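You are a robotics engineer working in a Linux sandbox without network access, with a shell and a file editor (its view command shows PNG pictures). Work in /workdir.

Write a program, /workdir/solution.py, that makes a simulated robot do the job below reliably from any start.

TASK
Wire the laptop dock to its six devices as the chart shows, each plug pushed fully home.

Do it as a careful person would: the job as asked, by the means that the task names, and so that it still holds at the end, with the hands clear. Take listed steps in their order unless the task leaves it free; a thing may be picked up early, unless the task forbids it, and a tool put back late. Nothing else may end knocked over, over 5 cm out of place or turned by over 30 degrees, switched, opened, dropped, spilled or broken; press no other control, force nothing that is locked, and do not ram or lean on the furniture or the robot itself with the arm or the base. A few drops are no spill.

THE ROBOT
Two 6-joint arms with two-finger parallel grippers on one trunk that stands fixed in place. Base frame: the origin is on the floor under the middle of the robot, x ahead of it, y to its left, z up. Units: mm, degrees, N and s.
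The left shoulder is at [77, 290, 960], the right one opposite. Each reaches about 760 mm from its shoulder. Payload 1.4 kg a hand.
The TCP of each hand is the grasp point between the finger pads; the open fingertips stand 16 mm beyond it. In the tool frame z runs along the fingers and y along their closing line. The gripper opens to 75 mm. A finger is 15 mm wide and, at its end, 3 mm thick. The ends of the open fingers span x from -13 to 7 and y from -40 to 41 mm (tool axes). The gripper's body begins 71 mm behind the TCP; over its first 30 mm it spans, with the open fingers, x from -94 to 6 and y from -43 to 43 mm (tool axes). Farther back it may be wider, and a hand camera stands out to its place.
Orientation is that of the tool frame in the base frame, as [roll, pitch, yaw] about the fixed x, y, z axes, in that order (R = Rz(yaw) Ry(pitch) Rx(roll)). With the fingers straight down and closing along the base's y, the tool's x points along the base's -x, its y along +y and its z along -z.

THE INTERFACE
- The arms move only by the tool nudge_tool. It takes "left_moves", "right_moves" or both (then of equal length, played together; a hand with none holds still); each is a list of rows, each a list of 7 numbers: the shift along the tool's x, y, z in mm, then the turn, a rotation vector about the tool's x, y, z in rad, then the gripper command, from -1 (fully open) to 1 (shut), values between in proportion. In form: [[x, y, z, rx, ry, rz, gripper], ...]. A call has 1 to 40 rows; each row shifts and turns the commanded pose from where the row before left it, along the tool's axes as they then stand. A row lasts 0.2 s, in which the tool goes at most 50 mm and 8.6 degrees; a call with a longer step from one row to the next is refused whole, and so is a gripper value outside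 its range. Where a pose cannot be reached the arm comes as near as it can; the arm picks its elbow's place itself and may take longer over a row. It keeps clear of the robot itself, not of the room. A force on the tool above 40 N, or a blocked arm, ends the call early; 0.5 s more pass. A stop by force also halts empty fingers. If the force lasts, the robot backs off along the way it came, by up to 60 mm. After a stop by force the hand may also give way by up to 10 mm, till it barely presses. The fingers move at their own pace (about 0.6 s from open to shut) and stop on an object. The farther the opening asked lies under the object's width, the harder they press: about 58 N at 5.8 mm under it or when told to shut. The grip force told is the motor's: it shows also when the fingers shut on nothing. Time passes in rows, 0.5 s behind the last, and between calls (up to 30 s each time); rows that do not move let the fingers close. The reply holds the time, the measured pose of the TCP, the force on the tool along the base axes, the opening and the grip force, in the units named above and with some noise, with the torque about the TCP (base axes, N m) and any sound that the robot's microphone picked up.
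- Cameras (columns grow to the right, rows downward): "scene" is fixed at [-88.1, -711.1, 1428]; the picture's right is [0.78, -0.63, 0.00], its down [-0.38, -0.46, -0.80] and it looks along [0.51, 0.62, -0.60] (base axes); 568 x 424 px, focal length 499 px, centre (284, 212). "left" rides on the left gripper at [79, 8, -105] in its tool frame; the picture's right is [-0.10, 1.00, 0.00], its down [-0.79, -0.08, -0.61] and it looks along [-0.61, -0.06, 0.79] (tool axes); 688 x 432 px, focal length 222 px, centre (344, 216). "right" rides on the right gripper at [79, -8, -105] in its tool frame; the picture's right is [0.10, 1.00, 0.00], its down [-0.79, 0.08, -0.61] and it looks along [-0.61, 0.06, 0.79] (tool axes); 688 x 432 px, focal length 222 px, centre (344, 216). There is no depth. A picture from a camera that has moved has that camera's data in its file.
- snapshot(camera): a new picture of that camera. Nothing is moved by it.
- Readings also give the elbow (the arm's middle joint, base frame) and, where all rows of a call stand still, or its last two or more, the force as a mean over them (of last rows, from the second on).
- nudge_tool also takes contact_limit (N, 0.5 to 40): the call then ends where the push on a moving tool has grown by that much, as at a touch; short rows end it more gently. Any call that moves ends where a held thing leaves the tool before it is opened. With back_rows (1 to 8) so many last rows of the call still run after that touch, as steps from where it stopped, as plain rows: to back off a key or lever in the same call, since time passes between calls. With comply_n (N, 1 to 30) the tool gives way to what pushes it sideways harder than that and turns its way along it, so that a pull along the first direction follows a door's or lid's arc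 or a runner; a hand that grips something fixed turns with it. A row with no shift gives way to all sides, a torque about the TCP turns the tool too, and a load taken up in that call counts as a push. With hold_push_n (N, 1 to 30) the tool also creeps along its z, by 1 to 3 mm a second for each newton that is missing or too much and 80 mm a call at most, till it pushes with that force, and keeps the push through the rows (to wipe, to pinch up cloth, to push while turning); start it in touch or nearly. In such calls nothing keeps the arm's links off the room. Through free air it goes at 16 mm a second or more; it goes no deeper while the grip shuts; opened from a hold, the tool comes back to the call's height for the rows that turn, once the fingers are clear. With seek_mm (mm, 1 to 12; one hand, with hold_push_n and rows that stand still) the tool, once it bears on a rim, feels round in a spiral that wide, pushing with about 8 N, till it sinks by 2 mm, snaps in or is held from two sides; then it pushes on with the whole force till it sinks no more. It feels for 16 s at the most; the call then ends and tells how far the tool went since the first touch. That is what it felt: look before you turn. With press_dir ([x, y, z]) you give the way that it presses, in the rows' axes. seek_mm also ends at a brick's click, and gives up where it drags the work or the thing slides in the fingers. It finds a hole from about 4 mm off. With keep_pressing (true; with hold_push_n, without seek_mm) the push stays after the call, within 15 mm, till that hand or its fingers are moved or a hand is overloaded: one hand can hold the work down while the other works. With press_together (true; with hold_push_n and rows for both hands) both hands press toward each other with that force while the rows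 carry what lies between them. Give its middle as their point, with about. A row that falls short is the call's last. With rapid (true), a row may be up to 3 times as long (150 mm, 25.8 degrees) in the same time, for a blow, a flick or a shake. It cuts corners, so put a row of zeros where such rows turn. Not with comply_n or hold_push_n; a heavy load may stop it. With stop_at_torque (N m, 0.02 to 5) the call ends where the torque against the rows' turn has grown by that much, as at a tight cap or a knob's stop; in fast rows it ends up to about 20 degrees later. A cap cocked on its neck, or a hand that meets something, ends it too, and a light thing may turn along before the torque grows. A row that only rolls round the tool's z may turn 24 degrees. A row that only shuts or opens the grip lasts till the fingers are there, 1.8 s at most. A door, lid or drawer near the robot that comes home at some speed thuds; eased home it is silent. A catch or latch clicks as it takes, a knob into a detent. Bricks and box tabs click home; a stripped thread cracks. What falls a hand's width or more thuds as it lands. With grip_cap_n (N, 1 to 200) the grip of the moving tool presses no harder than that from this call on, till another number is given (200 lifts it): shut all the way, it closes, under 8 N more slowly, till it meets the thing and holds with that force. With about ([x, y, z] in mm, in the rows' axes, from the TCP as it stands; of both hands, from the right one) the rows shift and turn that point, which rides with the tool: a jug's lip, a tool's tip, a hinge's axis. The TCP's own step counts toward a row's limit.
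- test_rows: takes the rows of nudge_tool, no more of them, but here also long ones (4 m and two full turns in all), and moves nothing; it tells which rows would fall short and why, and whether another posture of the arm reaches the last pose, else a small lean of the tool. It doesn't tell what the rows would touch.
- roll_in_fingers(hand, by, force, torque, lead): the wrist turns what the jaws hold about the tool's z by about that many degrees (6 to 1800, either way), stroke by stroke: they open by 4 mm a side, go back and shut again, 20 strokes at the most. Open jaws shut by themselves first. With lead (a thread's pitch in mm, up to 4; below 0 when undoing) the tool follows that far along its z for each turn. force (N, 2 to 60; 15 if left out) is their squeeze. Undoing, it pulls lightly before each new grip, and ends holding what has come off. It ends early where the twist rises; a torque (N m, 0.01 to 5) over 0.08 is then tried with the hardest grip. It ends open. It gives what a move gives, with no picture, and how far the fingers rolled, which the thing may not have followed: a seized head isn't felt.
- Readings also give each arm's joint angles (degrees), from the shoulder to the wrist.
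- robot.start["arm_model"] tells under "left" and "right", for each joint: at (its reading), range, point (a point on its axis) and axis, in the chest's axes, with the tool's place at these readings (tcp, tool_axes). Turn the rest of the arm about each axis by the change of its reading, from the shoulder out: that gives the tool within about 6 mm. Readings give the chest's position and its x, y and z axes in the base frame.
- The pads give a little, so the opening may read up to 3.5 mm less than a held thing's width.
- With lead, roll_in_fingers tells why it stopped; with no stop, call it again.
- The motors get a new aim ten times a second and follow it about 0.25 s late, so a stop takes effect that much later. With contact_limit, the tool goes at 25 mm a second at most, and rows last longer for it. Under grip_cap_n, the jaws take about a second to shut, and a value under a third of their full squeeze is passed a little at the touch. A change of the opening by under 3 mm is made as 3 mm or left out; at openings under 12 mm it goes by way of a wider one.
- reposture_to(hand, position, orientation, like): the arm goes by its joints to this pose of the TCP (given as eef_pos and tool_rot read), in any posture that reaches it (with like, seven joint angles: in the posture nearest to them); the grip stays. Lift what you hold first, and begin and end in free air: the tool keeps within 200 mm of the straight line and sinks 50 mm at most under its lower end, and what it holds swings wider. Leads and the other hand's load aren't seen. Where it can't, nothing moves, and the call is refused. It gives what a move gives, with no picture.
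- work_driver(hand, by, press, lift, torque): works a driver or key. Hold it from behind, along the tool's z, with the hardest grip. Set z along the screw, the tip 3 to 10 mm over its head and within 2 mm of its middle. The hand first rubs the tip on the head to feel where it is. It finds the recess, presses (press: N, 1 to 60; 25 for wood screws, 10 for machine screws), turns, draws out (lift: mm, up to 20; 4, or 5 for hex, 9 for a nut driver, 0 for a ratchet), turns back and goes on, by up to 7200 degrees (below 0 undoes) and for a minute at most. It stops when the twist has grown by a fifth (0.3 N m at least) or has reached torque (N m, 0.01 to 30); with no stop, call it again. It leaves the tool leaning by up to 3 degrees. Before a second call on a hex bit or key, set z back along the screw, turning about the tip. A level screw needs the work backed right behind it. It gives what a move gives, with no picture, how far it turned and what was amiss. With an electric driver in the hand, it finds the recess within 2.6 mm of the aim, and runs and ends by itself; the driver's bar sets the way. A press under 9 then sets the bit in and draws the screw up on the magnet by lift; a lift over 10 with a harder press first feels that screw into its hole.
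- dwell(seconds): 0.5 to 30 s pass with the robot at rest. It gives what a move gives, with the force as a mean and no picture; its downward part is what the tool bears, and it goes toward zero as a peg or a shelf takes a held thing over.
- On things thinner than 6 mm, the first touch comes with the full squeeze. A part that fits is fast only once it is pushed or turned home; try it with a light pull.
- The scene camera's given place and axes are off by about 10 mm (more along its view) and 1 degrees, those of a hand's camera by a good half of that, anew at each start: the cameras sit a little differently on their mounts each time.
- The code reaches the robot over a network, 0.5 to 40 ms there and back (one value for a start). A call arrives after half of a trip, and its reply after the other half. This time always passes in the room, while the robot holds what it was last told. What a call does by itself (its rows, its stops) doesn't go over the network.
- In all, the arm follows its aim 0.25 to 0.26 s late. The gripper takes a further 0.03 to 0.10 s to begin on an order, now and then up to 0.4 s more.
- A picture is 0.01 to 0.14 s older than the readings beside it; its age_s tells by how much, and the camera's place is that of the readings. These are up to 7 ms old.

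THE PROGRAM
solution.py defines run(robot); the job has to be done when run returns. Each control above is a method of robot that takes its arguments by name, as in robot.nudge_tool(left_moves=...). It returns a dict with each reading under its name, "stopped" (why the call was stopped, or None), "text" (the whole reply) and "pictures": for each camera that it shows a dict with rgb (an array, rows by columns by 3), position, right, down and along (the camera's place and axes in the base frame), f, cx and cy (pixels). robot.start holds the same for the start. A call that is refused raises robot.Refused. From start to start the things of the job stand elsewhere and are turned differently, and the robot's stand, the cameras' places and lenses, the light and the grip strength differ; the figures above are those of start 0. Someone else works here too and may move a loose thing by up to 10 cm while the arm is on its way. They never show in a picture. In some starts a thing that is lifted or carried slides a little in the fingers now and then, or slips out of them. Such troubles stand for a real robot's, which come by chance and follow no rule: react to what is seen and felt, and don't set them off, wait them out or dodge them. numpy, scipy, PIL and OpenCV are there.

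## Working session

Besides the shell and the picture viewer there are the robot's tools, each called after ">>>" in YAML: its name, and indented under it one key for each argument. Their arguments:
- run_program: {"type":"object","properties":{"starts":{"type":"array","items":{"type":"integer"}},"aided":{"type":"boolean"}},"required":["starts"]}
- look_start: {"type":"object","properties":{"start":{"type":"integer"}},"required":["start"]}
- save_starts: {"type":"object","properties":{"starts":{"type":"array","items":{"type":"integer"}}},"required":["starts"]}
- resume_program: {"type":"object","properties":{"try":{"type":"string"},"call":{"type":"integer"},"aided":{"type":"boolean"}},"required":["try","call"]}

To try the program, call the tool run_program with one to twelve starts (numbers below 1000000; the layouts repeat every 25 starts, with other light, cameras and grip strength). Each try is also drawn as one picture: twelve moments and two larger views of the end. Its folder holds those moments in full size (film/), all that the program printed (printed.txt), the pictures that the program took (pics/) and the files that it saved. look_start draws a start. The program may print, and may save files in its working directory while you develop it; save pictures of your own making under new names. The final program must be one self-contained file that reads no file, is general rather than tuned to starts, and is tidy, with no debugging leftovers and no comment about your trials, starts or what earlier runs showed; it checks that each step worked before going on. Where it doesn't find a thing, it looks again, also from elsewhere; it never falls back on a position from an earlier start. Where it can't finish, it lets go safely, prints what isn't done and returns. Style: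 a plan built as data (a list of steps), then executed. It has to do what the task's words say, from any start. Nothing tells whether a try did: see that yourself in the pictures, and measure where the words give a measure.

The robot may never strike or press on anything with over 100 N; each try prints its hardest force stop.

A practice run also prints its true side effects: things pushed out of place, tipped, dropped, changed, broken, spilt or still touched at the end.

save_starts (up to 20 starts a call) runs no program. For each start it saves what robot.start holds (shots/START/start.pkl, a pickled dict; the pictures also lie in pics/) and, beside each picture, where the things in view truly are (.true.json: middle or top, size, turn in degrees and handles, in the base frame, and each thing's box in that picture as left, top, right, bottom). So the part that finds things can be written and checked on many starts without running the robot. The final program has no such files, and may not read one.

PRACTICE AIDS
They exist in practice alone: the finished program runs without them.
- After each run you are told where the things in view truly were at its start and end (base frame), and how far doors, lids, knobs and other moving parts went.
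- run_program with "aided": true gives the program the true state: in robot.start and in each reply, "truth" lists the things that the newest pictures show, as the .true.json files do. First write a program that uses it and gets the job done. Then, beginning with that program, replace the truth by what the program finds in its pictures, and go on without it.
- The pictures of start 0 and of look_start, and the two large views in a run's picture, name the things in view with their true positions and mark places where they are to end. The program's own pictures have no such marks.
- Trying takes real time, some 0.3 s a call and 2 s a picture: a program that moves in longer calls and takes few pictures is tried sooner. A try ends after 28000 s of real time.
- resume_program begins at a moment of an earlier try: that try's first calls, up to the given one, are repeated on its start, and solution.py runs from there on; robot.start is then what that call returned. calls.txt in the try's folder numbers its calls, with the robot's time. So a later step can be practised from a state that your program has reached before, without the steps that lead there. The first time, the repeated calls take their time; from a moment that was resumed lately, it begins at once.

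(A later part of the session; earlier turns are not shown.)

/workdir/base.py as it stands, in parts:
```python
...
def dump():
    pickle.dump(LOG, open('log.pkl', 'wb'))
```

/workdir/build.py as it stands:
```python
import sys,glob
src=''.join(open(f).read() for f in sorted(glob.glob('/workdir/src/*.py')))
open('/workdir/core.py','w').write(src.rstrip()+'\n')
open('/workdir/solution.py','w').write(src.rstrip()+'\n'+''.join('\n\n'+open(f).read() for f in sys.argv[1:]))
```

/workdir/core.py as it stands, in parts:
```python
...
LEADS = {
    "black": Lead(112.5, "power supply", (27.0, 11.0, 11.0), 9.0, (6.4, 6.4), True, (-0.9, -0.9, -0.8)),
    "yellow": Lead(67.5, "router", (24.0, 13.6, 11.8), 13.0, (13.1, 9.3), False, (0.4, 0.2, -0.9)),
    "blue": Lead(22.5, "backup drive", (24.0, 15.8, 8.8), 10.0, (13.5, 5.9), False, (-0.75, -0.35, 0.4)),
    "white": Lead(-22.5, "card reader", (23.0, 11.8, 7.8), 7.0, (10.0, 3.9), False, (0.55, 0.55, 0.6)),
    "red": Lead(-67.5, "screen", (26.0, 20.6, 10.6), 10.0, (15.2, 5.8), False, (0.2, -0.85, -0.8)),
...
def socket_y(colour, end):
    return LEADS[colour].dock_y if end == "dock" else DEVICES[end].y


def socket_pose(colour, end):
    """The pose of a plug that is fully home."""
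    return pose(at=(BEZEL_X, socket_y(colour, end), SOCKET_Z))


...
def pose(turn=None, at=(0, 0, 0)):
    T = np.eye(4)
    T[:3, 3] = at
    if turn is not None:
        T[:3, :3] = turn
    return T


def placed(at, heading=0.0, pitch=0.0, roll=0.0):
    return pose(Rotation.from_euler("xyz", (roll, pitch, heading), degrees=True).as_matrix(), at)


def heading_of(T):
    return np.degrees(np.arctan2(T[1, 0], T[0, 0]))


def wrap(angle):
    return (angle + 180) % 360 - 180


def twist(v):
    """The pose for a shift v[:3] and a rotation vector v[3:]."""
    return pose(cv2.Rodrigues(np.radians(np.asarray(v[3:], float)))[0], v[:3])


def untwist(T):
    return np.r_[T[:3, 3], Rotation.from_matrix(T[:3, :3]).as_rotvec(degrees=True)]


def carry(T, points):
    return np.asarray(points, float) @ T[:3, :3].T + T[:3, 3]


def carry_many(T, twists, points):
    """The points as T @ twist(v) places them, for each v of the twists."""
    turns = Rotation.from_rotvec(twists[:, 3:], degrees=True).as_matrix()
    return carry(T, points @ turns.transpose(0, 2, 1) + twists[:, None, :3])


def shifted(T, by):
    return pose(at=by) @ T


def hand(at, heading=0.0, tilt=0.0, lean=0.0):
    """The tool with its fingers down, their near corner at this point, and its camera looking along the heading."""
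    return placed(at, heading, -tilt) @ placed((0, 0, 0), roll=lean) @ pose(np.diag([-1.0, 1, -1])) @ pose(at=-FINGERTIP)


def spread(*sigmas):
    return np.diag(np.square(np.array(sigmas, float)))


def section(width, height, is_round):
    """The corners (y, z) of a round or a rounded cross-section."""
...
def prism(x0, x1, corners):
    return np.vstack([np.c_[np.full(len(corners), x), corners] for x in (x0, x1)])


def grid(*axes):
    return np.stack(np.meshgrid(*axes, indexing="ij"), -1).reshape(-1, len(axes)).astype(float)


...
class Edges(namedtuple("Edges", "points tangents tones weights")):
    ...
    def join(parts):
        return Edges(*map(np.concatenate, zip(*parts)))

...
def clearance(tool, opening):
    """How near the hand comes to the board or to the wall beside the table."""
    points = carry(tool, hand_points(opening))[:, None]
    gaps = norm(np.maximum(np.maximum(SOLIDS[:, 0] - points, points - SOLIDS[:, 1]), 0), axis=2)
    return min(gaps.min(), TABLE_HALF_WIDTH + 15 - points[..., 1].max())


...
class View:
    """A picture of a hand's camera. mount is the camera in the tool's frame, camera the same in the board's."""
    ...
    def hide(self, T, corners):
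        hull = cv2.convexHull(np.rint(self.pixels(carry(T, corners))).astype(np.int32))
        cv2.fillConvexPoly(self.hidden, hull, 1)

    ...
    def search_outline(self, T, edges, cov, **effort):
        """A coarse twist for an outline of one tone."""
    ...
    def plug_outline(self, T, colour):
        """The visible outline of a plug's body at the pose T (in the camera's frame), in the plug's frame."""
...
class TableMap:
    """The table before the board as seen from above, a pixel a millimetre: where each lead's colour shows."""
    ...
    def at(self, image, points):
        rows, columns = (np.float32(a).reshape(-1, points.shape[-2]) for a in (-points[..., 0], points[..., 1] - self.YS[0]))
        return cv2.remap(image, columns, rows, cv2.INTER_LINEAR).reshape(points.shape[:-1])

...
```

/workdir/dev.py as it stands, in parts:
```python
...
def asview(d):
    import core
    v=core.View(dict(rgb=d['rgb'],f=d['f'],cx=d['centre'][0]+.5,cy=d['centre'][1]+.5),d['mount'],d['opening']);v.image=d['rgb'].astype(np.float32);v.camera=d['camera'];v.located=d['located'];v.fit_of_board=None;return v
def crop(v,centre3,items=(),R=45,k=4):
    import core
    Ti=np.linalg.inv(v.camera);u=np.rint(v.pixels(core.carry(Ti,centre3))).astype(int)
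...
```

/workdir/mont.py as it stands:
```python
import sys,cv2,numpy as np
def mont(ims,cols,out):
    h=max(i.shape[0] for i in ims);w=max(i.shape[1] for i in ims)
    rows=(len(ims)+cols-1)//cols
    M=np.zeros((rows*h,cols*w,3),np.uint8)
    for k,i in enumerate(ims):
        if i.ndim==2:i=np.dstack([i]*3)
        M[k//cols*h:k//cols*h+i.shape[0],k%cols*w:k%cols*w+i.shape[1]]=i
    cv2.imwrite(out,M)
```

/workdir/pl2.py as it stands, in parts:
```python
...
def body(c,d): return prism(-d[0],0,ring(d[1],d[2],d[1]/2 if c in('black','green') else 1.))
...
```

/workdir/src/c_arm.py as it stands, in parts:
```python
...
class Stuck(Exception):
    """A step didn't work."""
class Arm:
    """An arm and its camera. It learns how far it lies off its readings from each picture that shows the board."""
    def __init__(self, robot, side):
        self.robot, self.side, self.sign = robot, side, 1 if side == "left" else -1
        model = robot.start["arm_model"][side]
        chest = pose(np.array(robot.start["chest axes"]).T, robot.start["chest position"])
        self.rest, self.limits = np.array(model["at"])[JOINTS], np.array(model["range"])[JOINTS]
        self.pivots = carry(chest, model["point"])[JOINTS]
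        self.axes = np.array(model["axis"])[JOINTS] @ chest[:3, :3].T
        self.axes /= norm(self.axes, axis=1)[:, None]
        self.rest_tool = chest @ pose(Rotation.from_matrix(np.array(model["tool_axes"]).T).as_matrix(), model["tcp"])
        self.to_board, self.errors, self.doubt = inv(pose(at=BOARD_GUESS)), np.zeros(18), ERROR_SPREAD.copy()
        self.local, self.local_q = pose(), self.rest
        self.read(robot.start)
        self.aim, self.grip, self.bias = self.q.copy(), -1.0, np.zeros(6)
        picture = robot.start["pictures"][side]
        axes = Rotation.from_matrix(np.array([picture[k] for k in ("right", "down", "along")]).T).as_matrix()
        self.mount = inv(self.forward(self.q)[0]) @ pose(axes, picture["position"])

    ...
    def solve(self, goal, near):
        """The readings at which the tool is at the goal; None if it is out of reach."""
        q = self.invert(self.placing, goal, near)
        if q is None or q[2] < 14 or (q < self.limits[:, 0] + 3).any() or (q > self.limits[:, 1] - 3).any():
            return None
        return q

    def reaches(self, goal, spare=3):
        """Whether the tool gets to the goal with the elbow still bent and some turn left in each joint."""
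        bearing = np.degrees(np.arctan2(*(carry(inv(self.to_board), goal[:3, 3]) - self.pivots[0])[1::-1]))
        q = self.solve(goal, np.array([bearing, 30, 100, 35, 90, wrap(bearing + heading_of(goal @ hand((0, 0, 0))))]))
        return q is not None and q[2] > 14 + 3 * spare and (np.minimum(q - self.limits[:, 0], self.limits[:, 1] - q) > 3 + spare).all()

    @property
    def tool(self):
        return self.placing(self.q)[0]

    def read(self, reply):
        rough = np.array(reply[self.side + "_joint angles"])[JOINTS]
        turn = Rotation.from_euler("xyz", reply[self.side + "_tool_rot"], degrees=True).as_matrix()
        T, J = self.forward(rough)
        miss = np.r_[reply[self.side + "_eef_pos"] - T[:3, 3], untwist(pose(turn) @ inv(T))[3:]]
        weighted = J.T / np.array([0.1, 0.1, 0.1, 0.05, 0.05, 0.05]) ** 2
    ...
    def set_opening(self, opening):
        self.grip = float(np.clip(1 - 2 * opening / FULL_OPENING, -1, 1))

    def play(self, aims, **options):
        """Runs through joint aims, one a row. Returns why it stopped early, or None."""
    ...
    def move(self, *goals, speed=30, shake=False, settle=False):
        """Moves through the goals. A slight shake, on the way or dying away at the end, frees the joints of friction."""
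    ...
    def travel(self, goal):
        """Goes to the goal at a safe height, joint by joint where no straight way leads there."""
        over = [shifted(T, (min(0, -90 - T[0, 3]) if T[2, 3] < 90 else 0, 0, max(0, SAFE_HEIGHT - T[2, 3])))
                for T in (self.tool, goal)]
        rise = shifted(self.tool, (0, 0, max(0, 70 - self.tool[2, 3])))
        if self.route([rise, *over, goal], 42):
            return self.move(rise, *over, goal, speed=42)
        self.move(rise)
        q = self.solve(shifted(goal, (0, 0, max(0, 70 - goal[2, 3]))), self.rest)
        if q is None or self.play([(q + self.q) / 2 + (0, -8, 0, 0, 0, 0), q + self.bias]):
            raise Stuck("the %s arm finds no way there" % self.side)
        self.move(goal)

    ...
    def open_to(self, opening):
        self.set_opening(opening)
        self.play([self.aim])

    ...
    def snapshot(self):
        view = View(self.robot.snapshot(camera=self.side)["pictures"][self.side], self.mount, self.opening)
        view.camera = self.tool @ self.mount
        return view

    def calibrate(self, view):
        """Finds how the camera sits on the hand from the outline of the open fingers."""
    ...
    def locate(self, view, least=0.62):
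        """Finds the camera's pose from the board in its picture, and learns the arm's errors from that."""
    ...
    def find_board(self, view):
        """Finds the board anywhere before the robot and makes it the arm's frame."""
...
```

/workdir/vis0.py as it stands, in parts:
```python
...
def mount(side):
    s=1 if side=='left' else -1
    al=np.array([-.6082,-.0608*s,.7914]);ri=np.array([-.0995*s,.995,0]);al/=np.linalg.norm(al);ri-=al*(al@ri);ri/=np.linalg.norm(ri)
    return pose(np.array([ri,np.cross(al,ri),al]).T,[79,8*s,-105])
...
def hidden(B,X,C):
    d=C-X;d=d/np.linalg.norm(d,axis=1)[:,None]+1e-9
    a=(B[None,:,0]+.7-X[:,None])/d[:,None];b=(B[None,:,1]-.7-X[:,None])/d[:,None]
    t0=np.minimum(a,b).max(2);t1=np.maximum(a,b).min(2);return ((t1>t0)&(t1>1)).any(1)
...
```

```bash
cd /workdir && python3 - <<'E'
s=open('src/c_arm.py').read()
a=s.index("    def reaches(self");b=s.index("    @property\n    def tool")
s=s[:a]+'''    def posture(self, goal):
        """As solve, from the usual posture with the elbow up."""
        bearing = np.degrees(np.arctan2(*(carry(inv(self.to_board), goal[:3, 3]) - self.pivots[0])[1::-1]))
        return self.solve(goal, np.array([-bearing, 30, 100, 35, 90, wrap(heading_of(goal @ hand((0, 0, 0))) - bearing)]))

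    def reaches(self, goal, elbow=20):
        """Whether the tool gets to the goal with the elbow bent this much, and clear of the trunk and the other arm."""
        q, to_base = self.posture(goal), inv(self.to_board)
        if q is None or q[2] < elbow or abs(q[5]) > self.limits[5, 1] - 4.5:
            return False
        camera, wrist = carry(to_base @ goal, [self.mount[:3, 3], (0, 0, -190)])
        return camera[0] > 170 and self.sign * wrist[1] > -200

'''+s[b:]
s=s.replace("q = self.solve(shifted(goal, (0, 0, max(0, 70 - goal[2, 3]))), self.rest)","q = self.posture(shifted(goal, (0, 0, max(0, 70 - goal[2, 3]))))")
open('src/c_arm.py','w').write(s)
E
cat > src/d_job.py <<'E'
# ---------------------------------------------------------------------------------------------- the job

Step = namedtuple("Step", "colour end")
Way = namedtuple("Way", "arm grip")  # grip: the tool in the plug's frame
PUSHES = (15, 23, 32)  # N
ENTRY = np.array([0, 0, 1.3])  # where a nose enters best, from the middle of the hole


def ends_of(colour):
    """A lead's two sockets, the left one first."""
    return sorted(("dock", LEADS[colour].device), key=lambda end: -socket_y(colour, end))


def middle_of(plug, colour):
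    return carry(plug, (-LEADS[colour].body[0] / 2, 0, 0))


def flat(plug, colour):
    return placed((*plug[:2, 3], LEADS[colour].body[2] / 2), heading_of(plug))


def log(*a):
    pass


class Job:
    def __init__(self, robot):
        self.robot, self.arms = robot, [Arm(robot, side) for side in ("left", "right")]
        self.home, self.table, self.loose = set(), None, {}

    # -- getting to know the scene

    def get_bearings(self, arm):
        if not arm.calibrate(View(self.robot.start["pictures"][arm.side], arm.mount, arm.opening)):
            arm.move(shifted(arm.tool, (0, 40 * arm.sign, 0)) @ placed((0, 0, 0), pitch=-20))
            if not arm.calibrate(arm.snapshot()):
                raise Stuck("the %s camera doesn't show the fingers" % arm.side)
        arm.set_opening(0)
        for x, y, z, tilt in ((380, 140, 890, 30), (390, 200, 920, 20), (360, 140, 950, 25), (400, 260, 880, 35)):
            arm.move(arm.to_board @ hand((x, y * arm.sign, z), 0, tilt), speed=42)
            if arm.find_board(arm.snapshot()):
                break
        else:
            raise Stuck("the board with the dock wasn't found")
        y = carry(arm.to_board, (400, 260 * arm.sign, 0))[1]
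        for heading in (45 * arm.sign, -45 * arm.sign):
            arm.move(hand((-100, y, 85), heading, 25), speed=42)
            arm.look()
        self.park(arm)

    def park(self, arm):
        x, y, _ = carry(arm.to_board, (290, 400 * arm.sign, 0))
        goal = hand((x, min(y, 480), 220), 0, 20)
        if norm(arm.tool[:3, 3] - goal[:3, 3]) > 30:
            arm.travel(goal)

    def take_turn(self, arm):
        for other in self.arms:
            if other is not arm:
                self.park(other)

    def look(self, arm):
        """A picture in which the plugs that are home don't count."""
        view = arm.snapshot()
        for colour, end in self.home:
            length, width, height = LEADS[colour].body
            view.hide(inv(view.camera) @ socket_pose(colour, end), prism(-length - 12, 0, section(width + 3, height + 3, False)))
        arm.locate(view)
        return view

    def survey(self):
        """Maps the table and finds the loose plugs on it."""
        views = []
        for arm in sorted(self.arms, key=lambda arm: arm.tool[2, 3]):
            arm.set_opening(0)
            for y in (130, 390):
                poses = (hand((-150, (y + more) * arm.sign, z), 0, tilt)
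                         for more in (0, 50, -50, 100, -100) for tilt, z in ((5, 135), (15, 150), (25, 170)))
                goal = next((T for T in poses if arm.reaches(T)), None)
                if goal is not None:
                    arm.travel(goal)
                    views.append(self.look(arm))
            self.park(arm)
        self.table = TableMap(views)
        for colour in LEADS:
            count = sum((colour, end) not in self.home for end in ends_of(colour))
            self.loose[colour] = [plug for score, plug in self.table.plugs(colour)[:count] if score > 0.6] if count else []

    def plug_for(self, colour, end):
        """The loose plug that belongs in this socket, so that the cable doesn't cross itself."""
        plugs = sorted(self.loose[colour], key=lambda plug: -plug[1, 3])
        ends = [e for e in ends_of(colour) if (colour, e) not in self.home]
        if len(plugs) < len(ends):
            raise Stuck("a %s plug isn't in sight" % colour)
        return plugs[ends.index(end)]

    # -- choosing a hold

    def can_take(self, way, plug, colour):
        tool = plug @ way.grip
        return (way.arm.reaches(tool) and way.arm.reaches(shifted(tool, (0, 0, 55)))
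                and clearance(tool, LEADS[colour].body[1] + 8) > 2.5)

    def way_in(self, plug, colour, end):
        """A hold in which an arm can both take the plug and push it home."""
        length, _, height = LEADS[colour].body
        socket = socket_pose(colour, end)
        arms = sorted(self.arms, key=lambda arm: -arm.sign * carry(inv(arm.to_board), socket[:3, 3])[1])
        for askew in (0, 6, -6, 12, -12):
            for tilt, back in ((30, -2), (21, 2)):
                grip = hand((-length - back, 0, -height / 2), 0, tilt)
                for arm in arms:
                    way = Way(arm, placed((-length + 4, 0, 0), askew) @ pose(at=(length - 4, 0, 0)) @ grip)
                    if self.can_take(way, plug, colour) and arm.reaches(socket @ grip, elbow=30):
                        return way
        return None

    def ways_aside(self, plug, colour):
        """The upright holds in which the plug can be laid elsewhere."""
        length, _, height = LEADS[colour].body
        grips = [hand((-length / 2 - 6.5 * np.cos(np.radians(h)), 0, -height / 2), h, 5) for h in (0, 180)]
        return [way for way in (Way(arm, grip) for grip in grips for arm in self.arms) if self.can_take(way, plug, colour)]

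    def place_for(self, plug, colour, end, way):
        """A free place nearby from which the plug can be taken to its socket."""
        length, width, height = LEADS[colour].body
        others = np.max([shows for c, shows in self.table.shows.items() if c != colour], axis=0)
        footprint = grid(np.arange(-length - 16, 14, 3), np.arange(-width / 2 - 9, width / 2 + 10, 3), [0])
        heading = heading_of(plug)
        trials = grid(np.arange(-190, -55, 10), plug[1, 3] + np.arange(-100, 101, 10), np.arange(-75, 76, 15))
        twists = np.c_[trials[:, :2], np.full(len(trials), height / 2), np.zeros((len(trials), 2)), trials[:, 2]]
        tails = carry_many(pose(), twists, np.array([(-length - 40.0, 0, 0)]))[:, 0]
        costs = (3000 * self.table.at(others, carry_many(pose(), twists, footprint)).mean(1) + abs(trials[:, 2] - heading)
                 + norm(tails - carry(plug, (-length - 40, 0, 0)), axis=1) + 20 * np.maximum(0, -205 - tails[:, 0]))
        for other in ends_of(colour):
            if (colour, other) in self.home:
                costs += 20 * np.maximum(0, norm(tails - (-50, socket_y(colour, other), 0), axis=1) - 250)
        for v in twists[np.argsort(costs)[:60]]:
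            if self.can_take(way, twist(v), colour) and self.way_in(twist(v), colour, end):
                return twist(v)
        return None

    # -- handling a plug

    def sight(self, arm, plug, colour, leeway):
        """The plug's pose from a close look; it is expected within the leeway."""
        view = self.look(arm)
        seen, cov = inv(view.camera) @ plug, spread(leeway, leeway, 1, 1, 2, 1.3 * leeway)
        start, _ = view.search_outline(seen, view.plug_outline(seen, colour), cov, tries=400, rounds=12)
        for _ in range(2):
            fit = view.fit(seen, view.plug_outline(seen @ twist(start), colour), cov, start)
            start = fit.twist
        log("sight", arm, view, colour, plug @ twist(fit.twist), fit)
        if fit.share < 0.35:
            raise Stuck("the %s plug isn't where it was" % colour)
        return plug @ twist(fit.twist)

    def take(self, way, plug, colour):
        """Grips the plug and returns its pose in the tool's frame."""
        arm, (_, width, height) = way.arm, LEADS[colour].body
        askew = abs(np.sin(np.radians(heading_of(way.grip @ hand((0, 0, 0))))))
        narrow = width + 6 + 14 * askew
        self.take_turn(arm)
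        arm.set_opening(width + 20)
        arm.travel(shifted(plug @ way.grip, (0, 0, 50)))
        plug = self.sight(arm, plug, colour, 5)
        arm.set_opening(narrow)
        for attempt in range(3):
            arm.move(shifted(flat(plug, colour) @ way.grip, (0, 0, height + 7)), speed=15, settle=True)
            plug = self.sight(arm, plug, colour, 2)
            tool = flat(plug, colour) @ way.grip
            arm.move(shifted(tool, (0, 0, height + 3)), shifted(tool, (0, 0, -5)), speed=3.5, shake=True)
            miss = (inv(flat(plug, colour)) @ arm.tool)[:3, 3] - way.grip[:3, 3]
            log("down", miss, arm.force)
            if miss[2] < 2.2 or attempt == 2:
                break
            if miss[2] < 6.5:
                arm.open_to(width + 28)
                arm.move(shifted(tool, (0, 0, height + 7)), speed=8)
                arm.set_opening(narrow)
        plug = self.sight(arm, plug, colour, 1.5)
        arm.open_to(0)
        log("shut", arm.opening - width)
        if not -3 < arm.opening - width < 0.8:
            arm.open_to(narrow)
            raise Stuck("the fingers didn't close on the %s plug alone" % colour)
        return self.squared(inv(arm.tool) @ flat(plug, colour), colour)

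    @staticmethod
    def squared(held, colour):
        """The pose that the flat pads give a plug as they close."""
        side = np.array([0, np.sign(held[1, 1]), 0])
        nose = held[:3, 0] * (1, 0, 1) / norm(held[::2, 0])
        turn = np.c_[nose, side, np.cross(nose, side)]
        return pose(turn, middle_of(held, colour) * (1, 0, 1) + nose * LEADS[colour].body[0] / 2)

    def check_hold(self, arm, colour):
        if arm.opening < LEADS[colour].body[1] - 3.5:
            raise Stuck("the %s plug slipped out of the fingers" % colour)

    def let_go(self, arm, colour):
        arm.open_to(LEADS[colour].body[1] + 8)
        arm.move(shifted(arm.tool, (0, 0, 45)) @ pose(at=(0, 0, -10)), speed=15)

    def lay_down(self, arm, held, colour, place):
        tool = place @ inv(held)
        arm.move(shifted(arm.tool, (0, 0, max(0, tool[2, 3] + 22 - arm.tool[2, 3]))), shifted(tool, (0, 0, 22)), speed=15)
        arm.move(shifted(tool, (0, 0, -1)), speed=6)
        self.let_go(arm, colour)

    def rake_out(self, plug, colour):
        """Draws a plug away from the board by the cable behind it."""
        x, y, _ = carry(plug, (-LEADS[colour].body[0] - 28, 0, 0))
        for arm in sorted(self.arms, key=lambda arm: -arm.sign * y):
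            for heading in (90, -90, 80, -80):
                start = hand((min(-4, x + 14), y - 6 * np.sign(heading), 0), heading, 0, -18 * np.sign(heading))
                if all(arm.reaches(shifted(start, by)) for by in ((0, 0, 0), (0, 0, 60), (-80, 0, 0))):
                    self.take_turn(arm)
                    arm.set_opening(0)
                    arm.travel(shifted(start, (-25, 0, 55)))
                    self.look(arm)
                    arm.move(shifted(start, (-4, 0, 14)), speed=12, settle=True)
                    self.look(arm)
                    arm.move(shifted(start, (2, 0, 10)), shifted(start, (2, 0, -4)), speed=3, shake=True)
                    log("rake", arm.tool[:3, 3] - start[:3, 3], arm.force)
                    arm.move(shifted(start, (-70, 0, -3)), speed=6)
                    arm.move(shifted(start, (-62, 0, 45)), speed=15)
                    return
        raise Stuck("no arm gets at the %s plug" % colour)

    # -- plugging in

    def offer(self, arm, held, colour, target):
        """Sets the nose against the socket, and steers it to the target while it touches."""
        nose = LEADS[colour].nose
        arm.move(shifted(target, (-nose - 5, 0, -1)) @ inv(held), speed=8, settle=True)
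        self.look(arm)
        steer, first = np.array([-nose + 6, 0, -1.0]), None
        for _ in range(6):
            arm.move(shifted(target, steer) @ inv(held), speed=1.5, shake=True)
            miss = carry(arm.tool @ held, (nose, 0, 0)) - target[:3, 3]
            log("offer", miss, arm.force)
            first = miss if first is None else first
            if abs(miss[1:]).max() < 0.9 or miss[0] > max(first[0], 0) + 1.3:
                break
            steer[1:] -= np.clip(miss[1:], -2.5, 2.5)

    def push(self, arm, held, colour, target):
        """Pushes straight, a little harder each time, till the plug snaps home."""
        for force in PUSHES:
            plug = arm.tool @ held
            q = arm.solve(pose(target[:3, :3], (target[0, 3], *plug[1:3, 3])) @ inv(held), arm.q)
            if q is None:
                return False
            bend = arm.bend(q, force * np.array([1, 0, -0.05]), plug[:3, 3])
            rise = np.linspace(0, 1, int(force / 2.6) + 1)[1:]
            stopped = arm.play([q + arm.bias + part * bend for part in (*rise, 1, 1, *rise[-2::-1], 0.08)])
            log("push", force, untwist(inv(target) @ arm.tool @ held), arm.force, stopped, "snap" in arm.reply["text"])
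            if "snap" in arm.reply["text"]:
                return True
        return False

    def plug_in(self, arm, held, colour, end):
        socket, nose = socket_pose(colour, end), LEADS[colour].nose
        plug = arm.tool @ held
        raised = shifted(plug, (0, 0, 50)) @ pose(at=(-10, 0, 0))
        arm.move(raised @ inv(held), shifted(raised, (min(0, -60 - raised[0, 3]), 0, 0)) @ inv(held),
                 shifted(socket, (-65, 0, 25)) @ inv(held), shifted(socket, (-nose - 14, 0, 2)) @ inv(held), speed=22)
        self.check_hold(arm, colour)
        log("front", arm, self.look(arm), colour, arm.tool @ held, None)
        for offset in ((0, 0, 0), (0, 0, 2), (0, 0, -2)):
            target = shifted(socket, ENTRY + offset)
            self.offer(arm, held, colour, target)
            self.check_hold(arm, colour)
            if self.push(arm, held, colour, target):
                self.home.add((colour, end))
                self.let_go(arm, colour)
                log("home", arm, self.look(arm), colour, socket, None)
                return
            arm.move(shifted(arm.tool, (-nose - 10, 0, 0)), speed=4, shake=True)
        arm.move(shifted(arm.tool, (-50, 0, 10)), speed=15)
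        self.lay_down(arm, held, colour, flat(placed((-80, socket[1, 3], 0)), colour))
        raise Stuck("the %s plug didn't go into the %s" % (colour, end))

    def connect(self, colour, end):
        """Brings a plug home, after freeing or turning it if need be."""
        for _ in range(4):
            self.survey()
            plug = self.plug_for(colour, end)
            way = self.way_in(plug, colour, end)
            log("connect", colour, end, plug, way)
            if way:
                return self.plug_in(way.arm, self.take(way, plug, colour), colour, end)
            for way in self.ways_aside(plug, colour):
                place = self.place_for(plug, colour, end, way)
                if place is not None:
                    log("aside", place)
                    self.lay_down(way.arm, self.take(way, plug, colour), colour, place)
                    break
            else:
                self.rake_out(plug, colour)
        raise Stuck("no good hold on the %s plug was found" % colour)

    def plan(self):
        """The plugs in the middle of the table first, from the board outward; then the outer ones."""
        inner, outer = [], []
        for colour, lead in LEADS.items():
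            ends = [end for end in ends_of(colour) if (colour, end) not in self.home]
            plugs = {end: self.plug_for(colour, end) for end in ends}
            ends.sort(key=lambda end: abs(plugs[end][1, 3]))
            crosses = len(ends) == 2 and ends[0] != "dock"
            if crosses:
                inner += [(1000 + i + 2 * (colour == "red"), Step(colour, end)) for i, end in enumerate(ends)]
            else:
                inner += [(-plugs[end][0, 3], Step(colour, end)) for end in ends[:-1]]
                outer += [(abs(socket_y(colour, end)), Step(colour, end)) for end in ends[-1:]]
        return [step for part in (inner, outer) for _, step in sorted(part)]


def run(robot):
    job = Job(robot)
    for arm in job.arms:
        job.get_bearings(arm)
    for _ in range(3):
        job.survey()
        plan = job.plan()
        log("plan", plan)
        for step in plan:
            try:
                job.connect(*step)
            except Stuck as trouble:
                log("stuck", trouble)
        if len(job.home) == 12:
            break
    for arm in job.arms:
        job.park(arm)
E
cat > xdev.py <<'E'
import pickle, glob, copy, traceback, time
np.set_printoptions(precision=1, suppress=True, linewidth=200)
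class Spy:
    def __init__(s, robot, n=0):
        s.r, s.n, s.start, s.Refused, s.t = robot, n, robot.start, robot.Refused, 0
    def __getattr__(s, k):
        f = getattr(s.r, k)
        def g(**kw):
            rep = f(**kw); s.n += 1; s.t = rep.get('time', s.t)
            if rep.get('truth'): s.truth = rep['truth']
            t = rep.get('text', '')
            if k != 'snapshot' and (rep.get('stopped') or 'heard' in t): note('   !', [l for l in t.split('\n') if not l.startswith(('left', 'right', 'chest', 'time'))])
            return rep
        return g
VIEWS, OUT, SPY = [], open('log.txt', 'w') if __name__ != 'core' else None, [None]
def show(T):
    return '(%.1f %.1f %.1f | r%.1f p%.1f y%.1f)' % (*T[:3, 3], *Rotation.from_matrix(T[:3, :3]).as_euler('xyz', degrees=True))
def note(*a):
    print('[%d %.0fs]' % (SPY[0].n, SPY[0].t), *a, file=OUT, flush=True)
def keep(tag, side, view, **kw):
    VIEWS.append(dict(tag=tag, side=side, n=SPY[0].n, jpg=cv2.imencode('.png', np.clip(view.image, 0, 255).astype(np.uint8))[1], f=view.f, centre=view.centre, mount=view.mount, opening=view.opening, camera=view.camera, located=view.located, **kw))
def log(tag, *a):
    if a and isinstance(a[0], Arm):
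        arm, view, colour, P, fit = a; b = view.fit_of_board
        keep(tag, arm.side, view, P=P, colour=colour, tool=arm.tool)
        note(tag, colour, show(P), fit and 'share %.2f/%.0f d %s' % (fit.share, fit.count, fit.twist), 'board %.2f/%.0f %s' % (b.share, b.count, b.twist), 'open %.1f' % arm.opening)
    else:
        note(tag, *[show(x) if getattr(x, 'shape', 0) == (4, 4) else '%s %s' % (x.arm.side, show(x.grip @ hand((0, 0, 0)))) if isinstance(x, Way) else '%.2f' % x if isinstance(x, float) else ' '.join('%s>%s' % tuple(s) for s in x) if isinstance(x, list) else x for x in a])
_init = TableMap.__init__
def init_(s, views, *a):
    _init(s, views, *a)
    for v in views: keep('survey', '', v, hidden=np.packbits(v.hidden))
    note('survey', ['%.2f' % v.fit_of_board.share for v in views])
TableMap.__init__ = init_
_connect = Job.connect
def connect_(job, *a):
    d = dict(job.__dict__); d.pop('robot'); d['table'] = None; d['arms'] = [{k: v for k, v in x.__dict__.items() if k not in ('robot', 'reply')} for x in job.arms]
    pickle.dump(d, open('state_%d.pkl' % SPY[0].n, 'wb')); note('=== STEP', *a)
    return _connect(job, *a)
Job.connect = connect_
def restore(folder, n):
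    d = pickle.load(open('/workdir/runs/%s/state_%d.pkl' % (folder, n), 'rb')); SPY[0].n = n
    job = Job.__new__(Job); job.__dict__.update(d); job.robot = SPY[0]; job.arms = []
    for x in d['arms']:
        a = Arm.__new__(Arm); a.__dict__.update(x); a.robot = SPY[0]; job.arms.append(a)
    return job
_run = run
def run(robot):
    SPY[0] = Spy(robot)
    try: (globals().get('experiment') or _run)(SPY[0])
    except Exception: note(traceback.format_exc()); raise
    finally:
        pickle.dump(VIEWS, open('log.pkl', 'wb')); note('end')
E
python3 - <<'E'
s=open('/workdir/dev.py').read()
s=s.replace("""    import core
    v=core.View(dict(rgb""","""    import core
    if 'rgb' not in d: d['rgb']=cv2.imdecode(d['jpg'],1)
    v=core.View(dict(rgb""").replace("v.fit_of_board=None;return v","v.fit_of_board=None\n    if 'hidden' in d: v.hidden=np.unpackbits(d['hidden'])[:v.hidden.size].reshape(v.hidden.shape)\n    return v")
open('/workdir/dev.py','w').write(s)
E
python3 build.py xdev.py; cat > t5.py <<'E'
from dev import *
from core import *
import time
class Rb: pass
S=pickle.load(open('survey.pkl','rb'))
for s in S:
    r=Rb();r.start=pickle.load(open(f'shots/{s}/start.pkl','rb'));J=Job(r)
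    for A in J.arms: A.to_board=[d for d in S[s] if d['side']==A.side][-1]['to_board']
    J.table=TableMap([asview(d) for d in S[s] if d['tag']=='survey']);J.loose={c:[p for _,p in J.table.plugs(c)[:2]] for c in LEADS};o=[];t=time.process_time()
    for c,e in J.plan():
        P=J.plug_for(c,e);w=J.way_in(P,c,e)
        if w: g=Rotation.from_matrix((w.grip@hand((0,0,0)))[:3,:3]).as_euler('xyz',degrees=True);o.append('%s:%s%d%s'%(c[:3],w.arm.side[0],-round(g[1]),'/%d'%round(g[2]) if abs(g[2])>1 else ''))
        else: o.append('%s:%s(%.0f,%.0f,%.0f)'%(c[:3],'TURN' if any(J.place_for(P,c,e,w) is not None for w in J.ways_aside(P,c)) else 'RAKE',P[0,3],P[1,3],heading_of(P)))
    print(s,' '.join(o),'%.1f'%(time.process_time()-t))
E
python3 t5.py
```

```text
1 bla:RAKE(-8,164,-66) blu:l30 whi:r30 gre:r30/-6 yel:RAKE(-125,-96,92) yel:r30 red:TURN(-197,21,-98) red:TURN(-156,408,80) blu:l30 whi:r30 gre:r30/6 bla:l30 6.7
2 blu:l30 whi:r30 gre:r30 bla:l30 yel:RAKE(-113,-49,88) yel:r30/6 red:TURN(-122,8,-86) red:RAKE(-143,396,94) blu:l30 whi:r30/6 gre:r30/6 bla:l30 34.4
3 blu:RAKE(-19,-24,-84) gre:r30 whi:r30 bla:l30 yel:RAKE(-111,-70,92) yel:r30 red:r21/12 red:TURN(-151,423,90) blu:l21/-6 whi:r30/6 gre:r30/12 bla:l30 2.7
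4 blu:l30 whi:r30/-6 bla:l30 gre:r30/-6 yel:RAKE(-141,-68,98) yel:r30 red:TURN(-189,29,-94) red:RAKE(-158,415,86) blu:RAKE(-16,395,84) whi:r30 gre:r30 bla:l30 23.2
5 whi:r30 blu:l30 bla:l30 gre:r30 yel:r30 yel:r30/6 red:RAKE(-121,-41,-106) red:RAKE(-19,336,74) blu:l30 whi:r30/12 gre:r30 bla:l30 0.9
6 blu:l30 whi:r30 bla:l30 gre:r30 yel:RAKE(-13,51,90) yel:r30/12 red:TURN(-175,5,-112) red:TURN(-39,370,68) blu:l30 whi:r30 gre:r30/12 bla:l30 1.7
7 whi:RAKE(-5,88,88) blu:l30 bla:l30 gre:r30 yel:RAKE(-77,-70,102) yel:r30/12 red:TURN(-130,24,-90) red:RAKE(-112,410,86) blu:l21/-6 whi:RAKE(-18,-304,-88) gre:r30/12 bla:l30 25.9
8 whi:r30 gre:r30 blu:l30 bla:l30 yel:RAKE(-131,-60,96) yel:r30 red:TURN(-154,12,-90) red:l30 blu:l30 whi:r30 gre:r30/6 bla:l30 0.8
10 blu:l30 whi:r30/-6 bla:l30 gre:r30/-12 yel:RAKE(-52,-109,80) yel:RAKE(-27,-478,-88) red:TURN(-107,15,-88) red:l30 blu:l21 whi:r30 gre:r30 bla:l30 32.9
17 blu:r21/6 whi:r30 bla:l30 gre:RAKE(-108,-150,110) yel:RAKE(-142,-99,102) yel:r30 red:TURN(-115,66,-96) red:RAKE(-100,454,88) blu:l30 whi:r30 gre:r30 bla:l21 19.0
21 blu:l30 whi:TURN(-139,-93,122) bla:l30 gre:r30/-6 yel:l21/-12 yel:r30/6 red:TURN(-101,24,-98) red:l30/-6 blu:l30 whi:r30 gre:r30 bla:l30 1.4
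24 whi:RAKE(-8,-45,80) blu:r30 gre:r30 bla:l30 yel:RAKE(-101,-40,92) yel:r30 red:r21/6 red:RAKE(-115,473,98) blu:l21/-6 whi:r30/6 gre:r30/6 bla:l21 20.5
```

```bash
cd /workdir; ls; wc -l src/*.py; cat src/a_geometry.py
```

```text
ba.pkl
ba.py
ba2.pkl
ba2.py
base.py
board.py
build.py
core.py
dev.py
dl.py
dl2.py
e1.py
e2.py
e3.py
e4.py
e5.py
e6.py
e7.py
e8.py
f1.py
f2.py
f3.py
fg.pkl
fg.py
k1.py
k2.py
kin.py
mont.py
pics
pl1.py
pl2.py
runs
s1.py
s2.py
s3.py
s4.py
shots
solution.py
src
start0
survey.pkl
t1.py
t2.py
t3.py
t4.py
t5.py
v
vis0.py
vis1.py
xdev.py
  246 src/a_geometry.py
  238 src/b_view.py
  254 src/c_arm.py
  336 src/d_job.py
 1074 total
"""Wires the laptop dock to its six devices.

Lengths are in mm and angles in degrees. Poses are 4 x 4 matrices in the board's frame: the origin lies on the
table under the middle of the dock's front, x points into the devices, y to the left and z up. A plug's frame has
its origin where the nose leaves the body, x along the nose and z up.
"""
from collections import namedtuple

import cv2
import numpy as np
from numpy.linalg import inv, norm
from scipy.spatial.transform import Rotation

# ---------------------------------------------------------------------------------------------- the things

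Device = namedtuple("Device", "y width depth height colour")
DEVICES = {
    "power supply": Device(355.0, 68.0, 104.0, 54.0, (45, 45, 45)),
    "router": Device(272.0, 80.0, 83.0, 49.0, (225, 222, 208)),
    "backup drive": Device(184.8, 77.5, 110.0, 49.3, (52, 74, 140)),
    "dock": Device(0.0, 276.0, 114.5, 50.0, (82, 85, 88)),
    "card reader": Device(-185.0, 70.0, 70.0, 49.0, (175, 175, 172)),
    "screen": Device(-269.7, 83.0, 93.0, 49.0, (52, 54, 57)),
    "speaker": Device(-354.0, 70.0, 75.0, 56.0, (160, 45, 45)),
}
PLANK = np.array([(0, -402, 0), (130, 402, 16.4)])
SOLIDS = np.array([[(0, d.y - d.width / 2, 0), (d.depth, d.y + d.width / 2, d.height)] for d in DEVICES.values()]
                  + [PLANK, [(54, -103, 46), (98, 103, 59)], [(48, -352, 78), (70, -188, 190)]], float)
SOCKET_Z, BEZEL_X, BEZEL_SIZE = 29.5, -0.3, (26.7, 18.7)
WOOD, TABLE, BEZEL = np.array([(75, 55, 30), (130, 130, 115), (108, 106, 98)], float)

# The wiring chart, with each lead's plug body (length, width, height), nose length, socket hole, and its tint:
# the logarithm of its colour over the table's.
Lead = namedtuple("Lead", "dock_y device body nose hole round tint")
LEADS = {
    "black": Lead(112.5, "power supply", (27.0, 11.0, 11.0), 9.0, (6.4, 6.4), True, (-0.9, -0.9, -0.8)),
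    "yellow": Lead(67.5, "router", (24.0, 13.6, 11.8), 13.0, (13.1, 9.3), False, (0.4, 0.2, -0.9)),
    "blue": Lead(22.5, "backup drive", (24.0, 15.8, 8.8), 10.0, (13.5, 5.9), False, (-0.75, -0.35, 0.4)),
    "white": Lead(-22.5, "card reader", (23.0, 11.8, 7.8), 7.0, (10.0, 3.9), False, (0.55, 0.55, 0.6)),
    "red": Lead(-67.5, "screen", (26.0, 20.6, 10.6), 10.0, (15.2, 5.8), False, (0.2, -0.85, -0.8)),
    "green": Lead(-112.5, "speaker", (23.5, 10.0, 10.0), 14.0, (4.3, 4.3), True, (-0.77, 0.03, -0.5)),
}
TABLE_DEPTH, TABLE_HALF_WIDTH = 228, 590
DARK = (-0.33, -0.33, -0.33)
FINGERTIP = np.array([5.0, 0, 16])  # between the fingers' corners on the camera's side, in the tool's frame


def socket_y(colour, end):
    return LEADS[colour].dock_y if end == "dock" else DEVICES[end].y


def socket_pose(colour, end):
    """The pose of a plug that is fully home."""
    return pose(at=(BEZEL_X, socket_y(colour, end), SOCKET_Z))


# ---------------------------------------------------------------------------------------------- geometry

def pose(turn=None, at=(0, 0, 0)):
    T = np.eye(4)
    T[:3, 3] = at
    if turn is not None:
        T[:3, :3] = turn
    return T


def placed(at, heading=0.0, pitch=0.0, roll=0.0):
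    return pose(Rotation.from_euler("xyz", (roll, pitch, heading), degrees=True).as_matrix(), at)


def heading_of(T):
    return np.degrees(np.arctan2(T[1, 0], T[0, 0]))


def wrap(angle):
    return (angle + 180) % 360 - 180


def twist(v):
    """The pose for a shift v[:3] and a rotation vector v[3:]."""
    return pose(cv2.Rodrigues(np.radians(np.asarray(v[3:], float)))[0], v[:3])


def untwist(T):
    return np.r_[T[:3, 3], Rotation.from_matrix(T[:3, :3]).as_rotvec(degrees=True)]


def carry(T, points):
    return np.asarray(points, float) @ T[:3, :3].T + T[:3, 3]


def carry_many(T, twists, points):
    """The points as T @ twist(v) places them, for each v of the twists."""
    turns = Rotation.from_rotvec(twists[:, 3:], degrees=True).as_matrix()
    return carry(T, points @ turns.transpose(0, 2, 1) + twists[:, None, :3])


def shifted(T, by):
    return pose(at=by) @ T


def hand(at, heading=0.0, tilt=0.0, lean=0.0):
    """The tool with its fingers down, their near corner at this point, and its camera looking along the heading."""
    return placed(at, heading, -tilt) @ placed((0, 0, 0), roll=lean) @ pose(np.diag([-1.0, 1, -1])) @ pose(at=-FINGERTIP)


def spread(*sigmas):
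    return np.diag(np.square(np.array(sigmas, float)))


def section(width, height, is_round):
    """The corners (y, z) of a round or a rounded cross-section."""
    if is_round:
        a = np.arange(20) * np.pi / 10
        return np.c_[np.cos(a), np.sin(a)] * width / 2
    a = (np.arange(4)[:, None] + (0, 0.5, 1)).ravel() * np.pi / 2
    corners = np.repeat([(1, 1), (-1, 1), (-1, -1), (1, -1)], 3, axis=0) * (width / 2 - 1, height / 2 - 1)
    return corners + np.c_[np.cos(a), np.sin(a)]


def prism(x0, x1, corners):
    return np.vstack([np.c_[np.full(len(corners), x), corners] for x in (x0, x1)])


def grid(*axes):
    return np.stack(np.meshgrid(*axes, indexing="ij"), -1).reshape(-1, len(axes)).astype(float)


# ---------------------------------------------------------------------------------------------- edge models

class Edges(namedtuple("Edges", "points tangents tones weights")):
    """Points on edges. Seen along its tangent, an edge has more of its tone on the left than on the right."""

    @staticmethod
    def line(a, b, tone, step, weight=1.0):
        a, b = np.array(a, float), np.array(b, float)
        n = max(1, round(norm(b - a) / step))
        points = a + (b - a) * ((np.arange(n) + 0.5) / n)[:, None]
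        return Edges(points, np.tile((b - a) / norm(b - a), (n, 1)), np.tile(tone, (n, 1)), np.full(n, weight))

    @staticmethod
    def join(parts):
        return Edges(*map(np.concatenate, zip(*parts)))

    def only(self, keep):
        return Edges(*(column[keep] for column in self))

    def carried(self, T):
        return self._replace(points=carry(T, self.points), tangents=self.tangents @ T[:3, :3].T)


def contrast(inner, outer):
    step = np.subtract(inner, outer)
    return step / norm(step)


def board_edges():
    """The edges of the plank, the devices and the sockets, and the normal of the face that each belongs to."""
    fronts = [Edges.line((0, PLANK[1, 1], 0), (0, PLANK[0, 1], 0), contrast(WOOD, TABLE), 6, 0.5)]
    tops = []
    for d in DEVICES.values():
        left, right, low, top = d.y + d.width / 2, d.y - d.width / 2, PLANK[1, 2], d.height
        lit, shaded = np.array(d.colour, float), np.array(d.colour) * 0.56
        rim = contrast(lit, (100, 95, 80))
        fronts += [Edges.line((0, left - 2, low), (0, right + 2, low), contrast(shaded, WOOD), 6),
                   Edges.line((0, right + 2, top), (0, left - 2, top), contrast(shaded, lit), 6, 0.3)]
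        tops += [Edges.line((d.depth - 3, left, top), (3, left, top), rim, 6, 0.4),
                 Edges.line((3, right, top), (d.depth - 3, right, top), rim, 6, 0.4),
                 Edges.line((d.depth, right + 2, top), (d.depth, left - 2, top), rim, 6, 0.3)]
    for colour, lead in LEADS.items():
        for end in ("dock", lead.device):
            centre, face = socket_pose(colour, end)[:3, 3], np.array(DEVICES[end].colour) * 0.56
            frames = [(lead.hole, lead.round, contrast((35, 35, 33), BEZEL), 2.5)]
            if norm(BEZEL - face) > 50:
                frames.append((BEZEL_SIZE, False, contrast(BEZEL, face), 3))
            for size, is_round, tone, step in frames:
                if is_round:
                    ring = prism(0, 0, section(*size, True))[:20] + centre
                    sides = [(ring[i + 1], ring[i]) for i in range(0, 19, 2)]
                else:
                    ring = np.array([(0, 1, 1), (0, 1, -1), (0, -1, -1), (0, -1, 1)]) * (0, *size) / 2 + centre
                    sides = [(a + (b - a) / norm(b - a), b - (b - a) / norm(b - a))
                             for a, b in zip(ring, np.roll(ring, -1, 0))]
                fronts += [Edges.line(a, b, tone, step) for a, b in sides]
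    fronts, tops = Edges.join(fronts), Edges.join(tops)
    return Edges.join([fronts, tops]), np.repeat([(-1, 0, 0), (0, 0, 1)], [len(fronts[0]), len(tops[0])], axis=0)


def board_patches():
    """Points scattered over the board's faces and the table before it, with their colours."""
    rng = np.random.default_rng(0)
    faces = [(PLANK[0], (0, *PLANK[1, 1:]), 400, WOOD), ((-22, -420, 0), (-3, 420, 0), 300, TABLE)]
    for d in DEVICES.values():
        left, right = d.y + d.width / 2, d.y - d.width / 2
        faces += [((0, right, PLANK[1, 2]), (0, left, d.height), 1.2 * d.width, np.array(d.colour) * 0.56),
                  ((0, right, d.height), (50, left, d.height), 0.6 * d.width, d.colour)]
    points = np.vstack([rng.uniform(low, high, (int(n), 3)) for low, high, n, _ in faces])
    colours = np.vstack([np.tile(colour, (int(n), 1)) for _, _, n, colour in faces]).astype(float)
    sockets = [socket_y(colour, end) for colour, lead in LEADS.items() for end in ("dock", lead.device)]
    colours[(points[:, 0] == 0) & (abs(points[:, 1:2] - sockets).min(1) < BEZEL_SIZE[0] / 2)
            & (abs(points[:, 2] - SOCKET_Z) < BEZEL_SIZE[1] / 2)] = BEZEL
    return points, colours


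def finger_edges(opening):
    """The outline that the fingers show to their own camera, in the tool's frame."""
    corners = np.array([(5.2, 20.8, -42.9), (5.2, 7.46, -11.05), (5.1, 2.65, 16.36), (4.6, 0, 16.0),
                        (-8.0, -0.04, 15.26), (-37.5, 1.24, -19.0)]) + (0, opening / 2, 0)
    lines = []
    for chain in (corners, corners[::-1] * (1, -1, 1)):
        for a, b in zip(chain, chain[1:]):
            lines.append(Edges.line(a + 0.1 * (b - a), b + 0.1 * (a - b), DARK, 2))
    return Edges.join(lines)


def behind_solids(points, eye):
    rays = (eye - points) / norm(eye - points, axis=1)[:, None] + 1e-9
    a = (SOLIDS[:, 0] + 0.7 - points[:, None]) / rays[:, None]
    b = (SOLIDS[:, 1] - 0.7 - points[:, None]) / rays[:, None]
    enter, leave = np.minimum(a, b).max(2), np.maximum(a, b).min(2)
    return ((leave > enter) & (leave > 1)).any(1)


def hand_points(opening):
    """Points on the outside of the fingers, the gripper's body and the camera, in the tool's frame."""
    z = np.arange(16, -57, -4.0)
    thick = opening / 2 + np.interp(-z, (-16, 11, 43, 56), (2.6, 7.5, 21, 27))
    far = -8 - 0.87 * (16 - z)
    fingers = np.vstack([np.c_[np.full(len(z), 5.0), thick, z], np.c_[(5 + far) / 2, (thick + opening / 2 + 3) / 2, z],
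                         np.c_[far, np.full(len(z), opening / 2 + 3), z]])
    body = grid(np.linspace(-94, 20, 9), (-48, -24, 0, 24, 48), (-66, -100, -135))
    camera = carry(placed((79, 0, -105), pitch=-37.5), grid((-20, 0, 20), (-28, -10, 10, 28), (-28, -12, 4)))
    return np.vstack([fingers, fingers * (1, -1, 1), body, camera])


def clearance(tool, opening):
    """How near the hand comes to the board or to the wall beside the table."""
    points = carry(tool, hand_points(opening))[:, None]
    gaps = norm(np.maximum(np.maximum(SOLIDS[:, 0] - points, points - SOLIDS[:, 1]), 0), axis=2)
    return min(gaps.min(), TABLE_HALF_WIDTH + 15 - points[..., 1].max())


BOARD_EDGES, BOARD_FACES = board_edges()
PATCH_POINTS, PATCH_COLOURS = board_patches()
```

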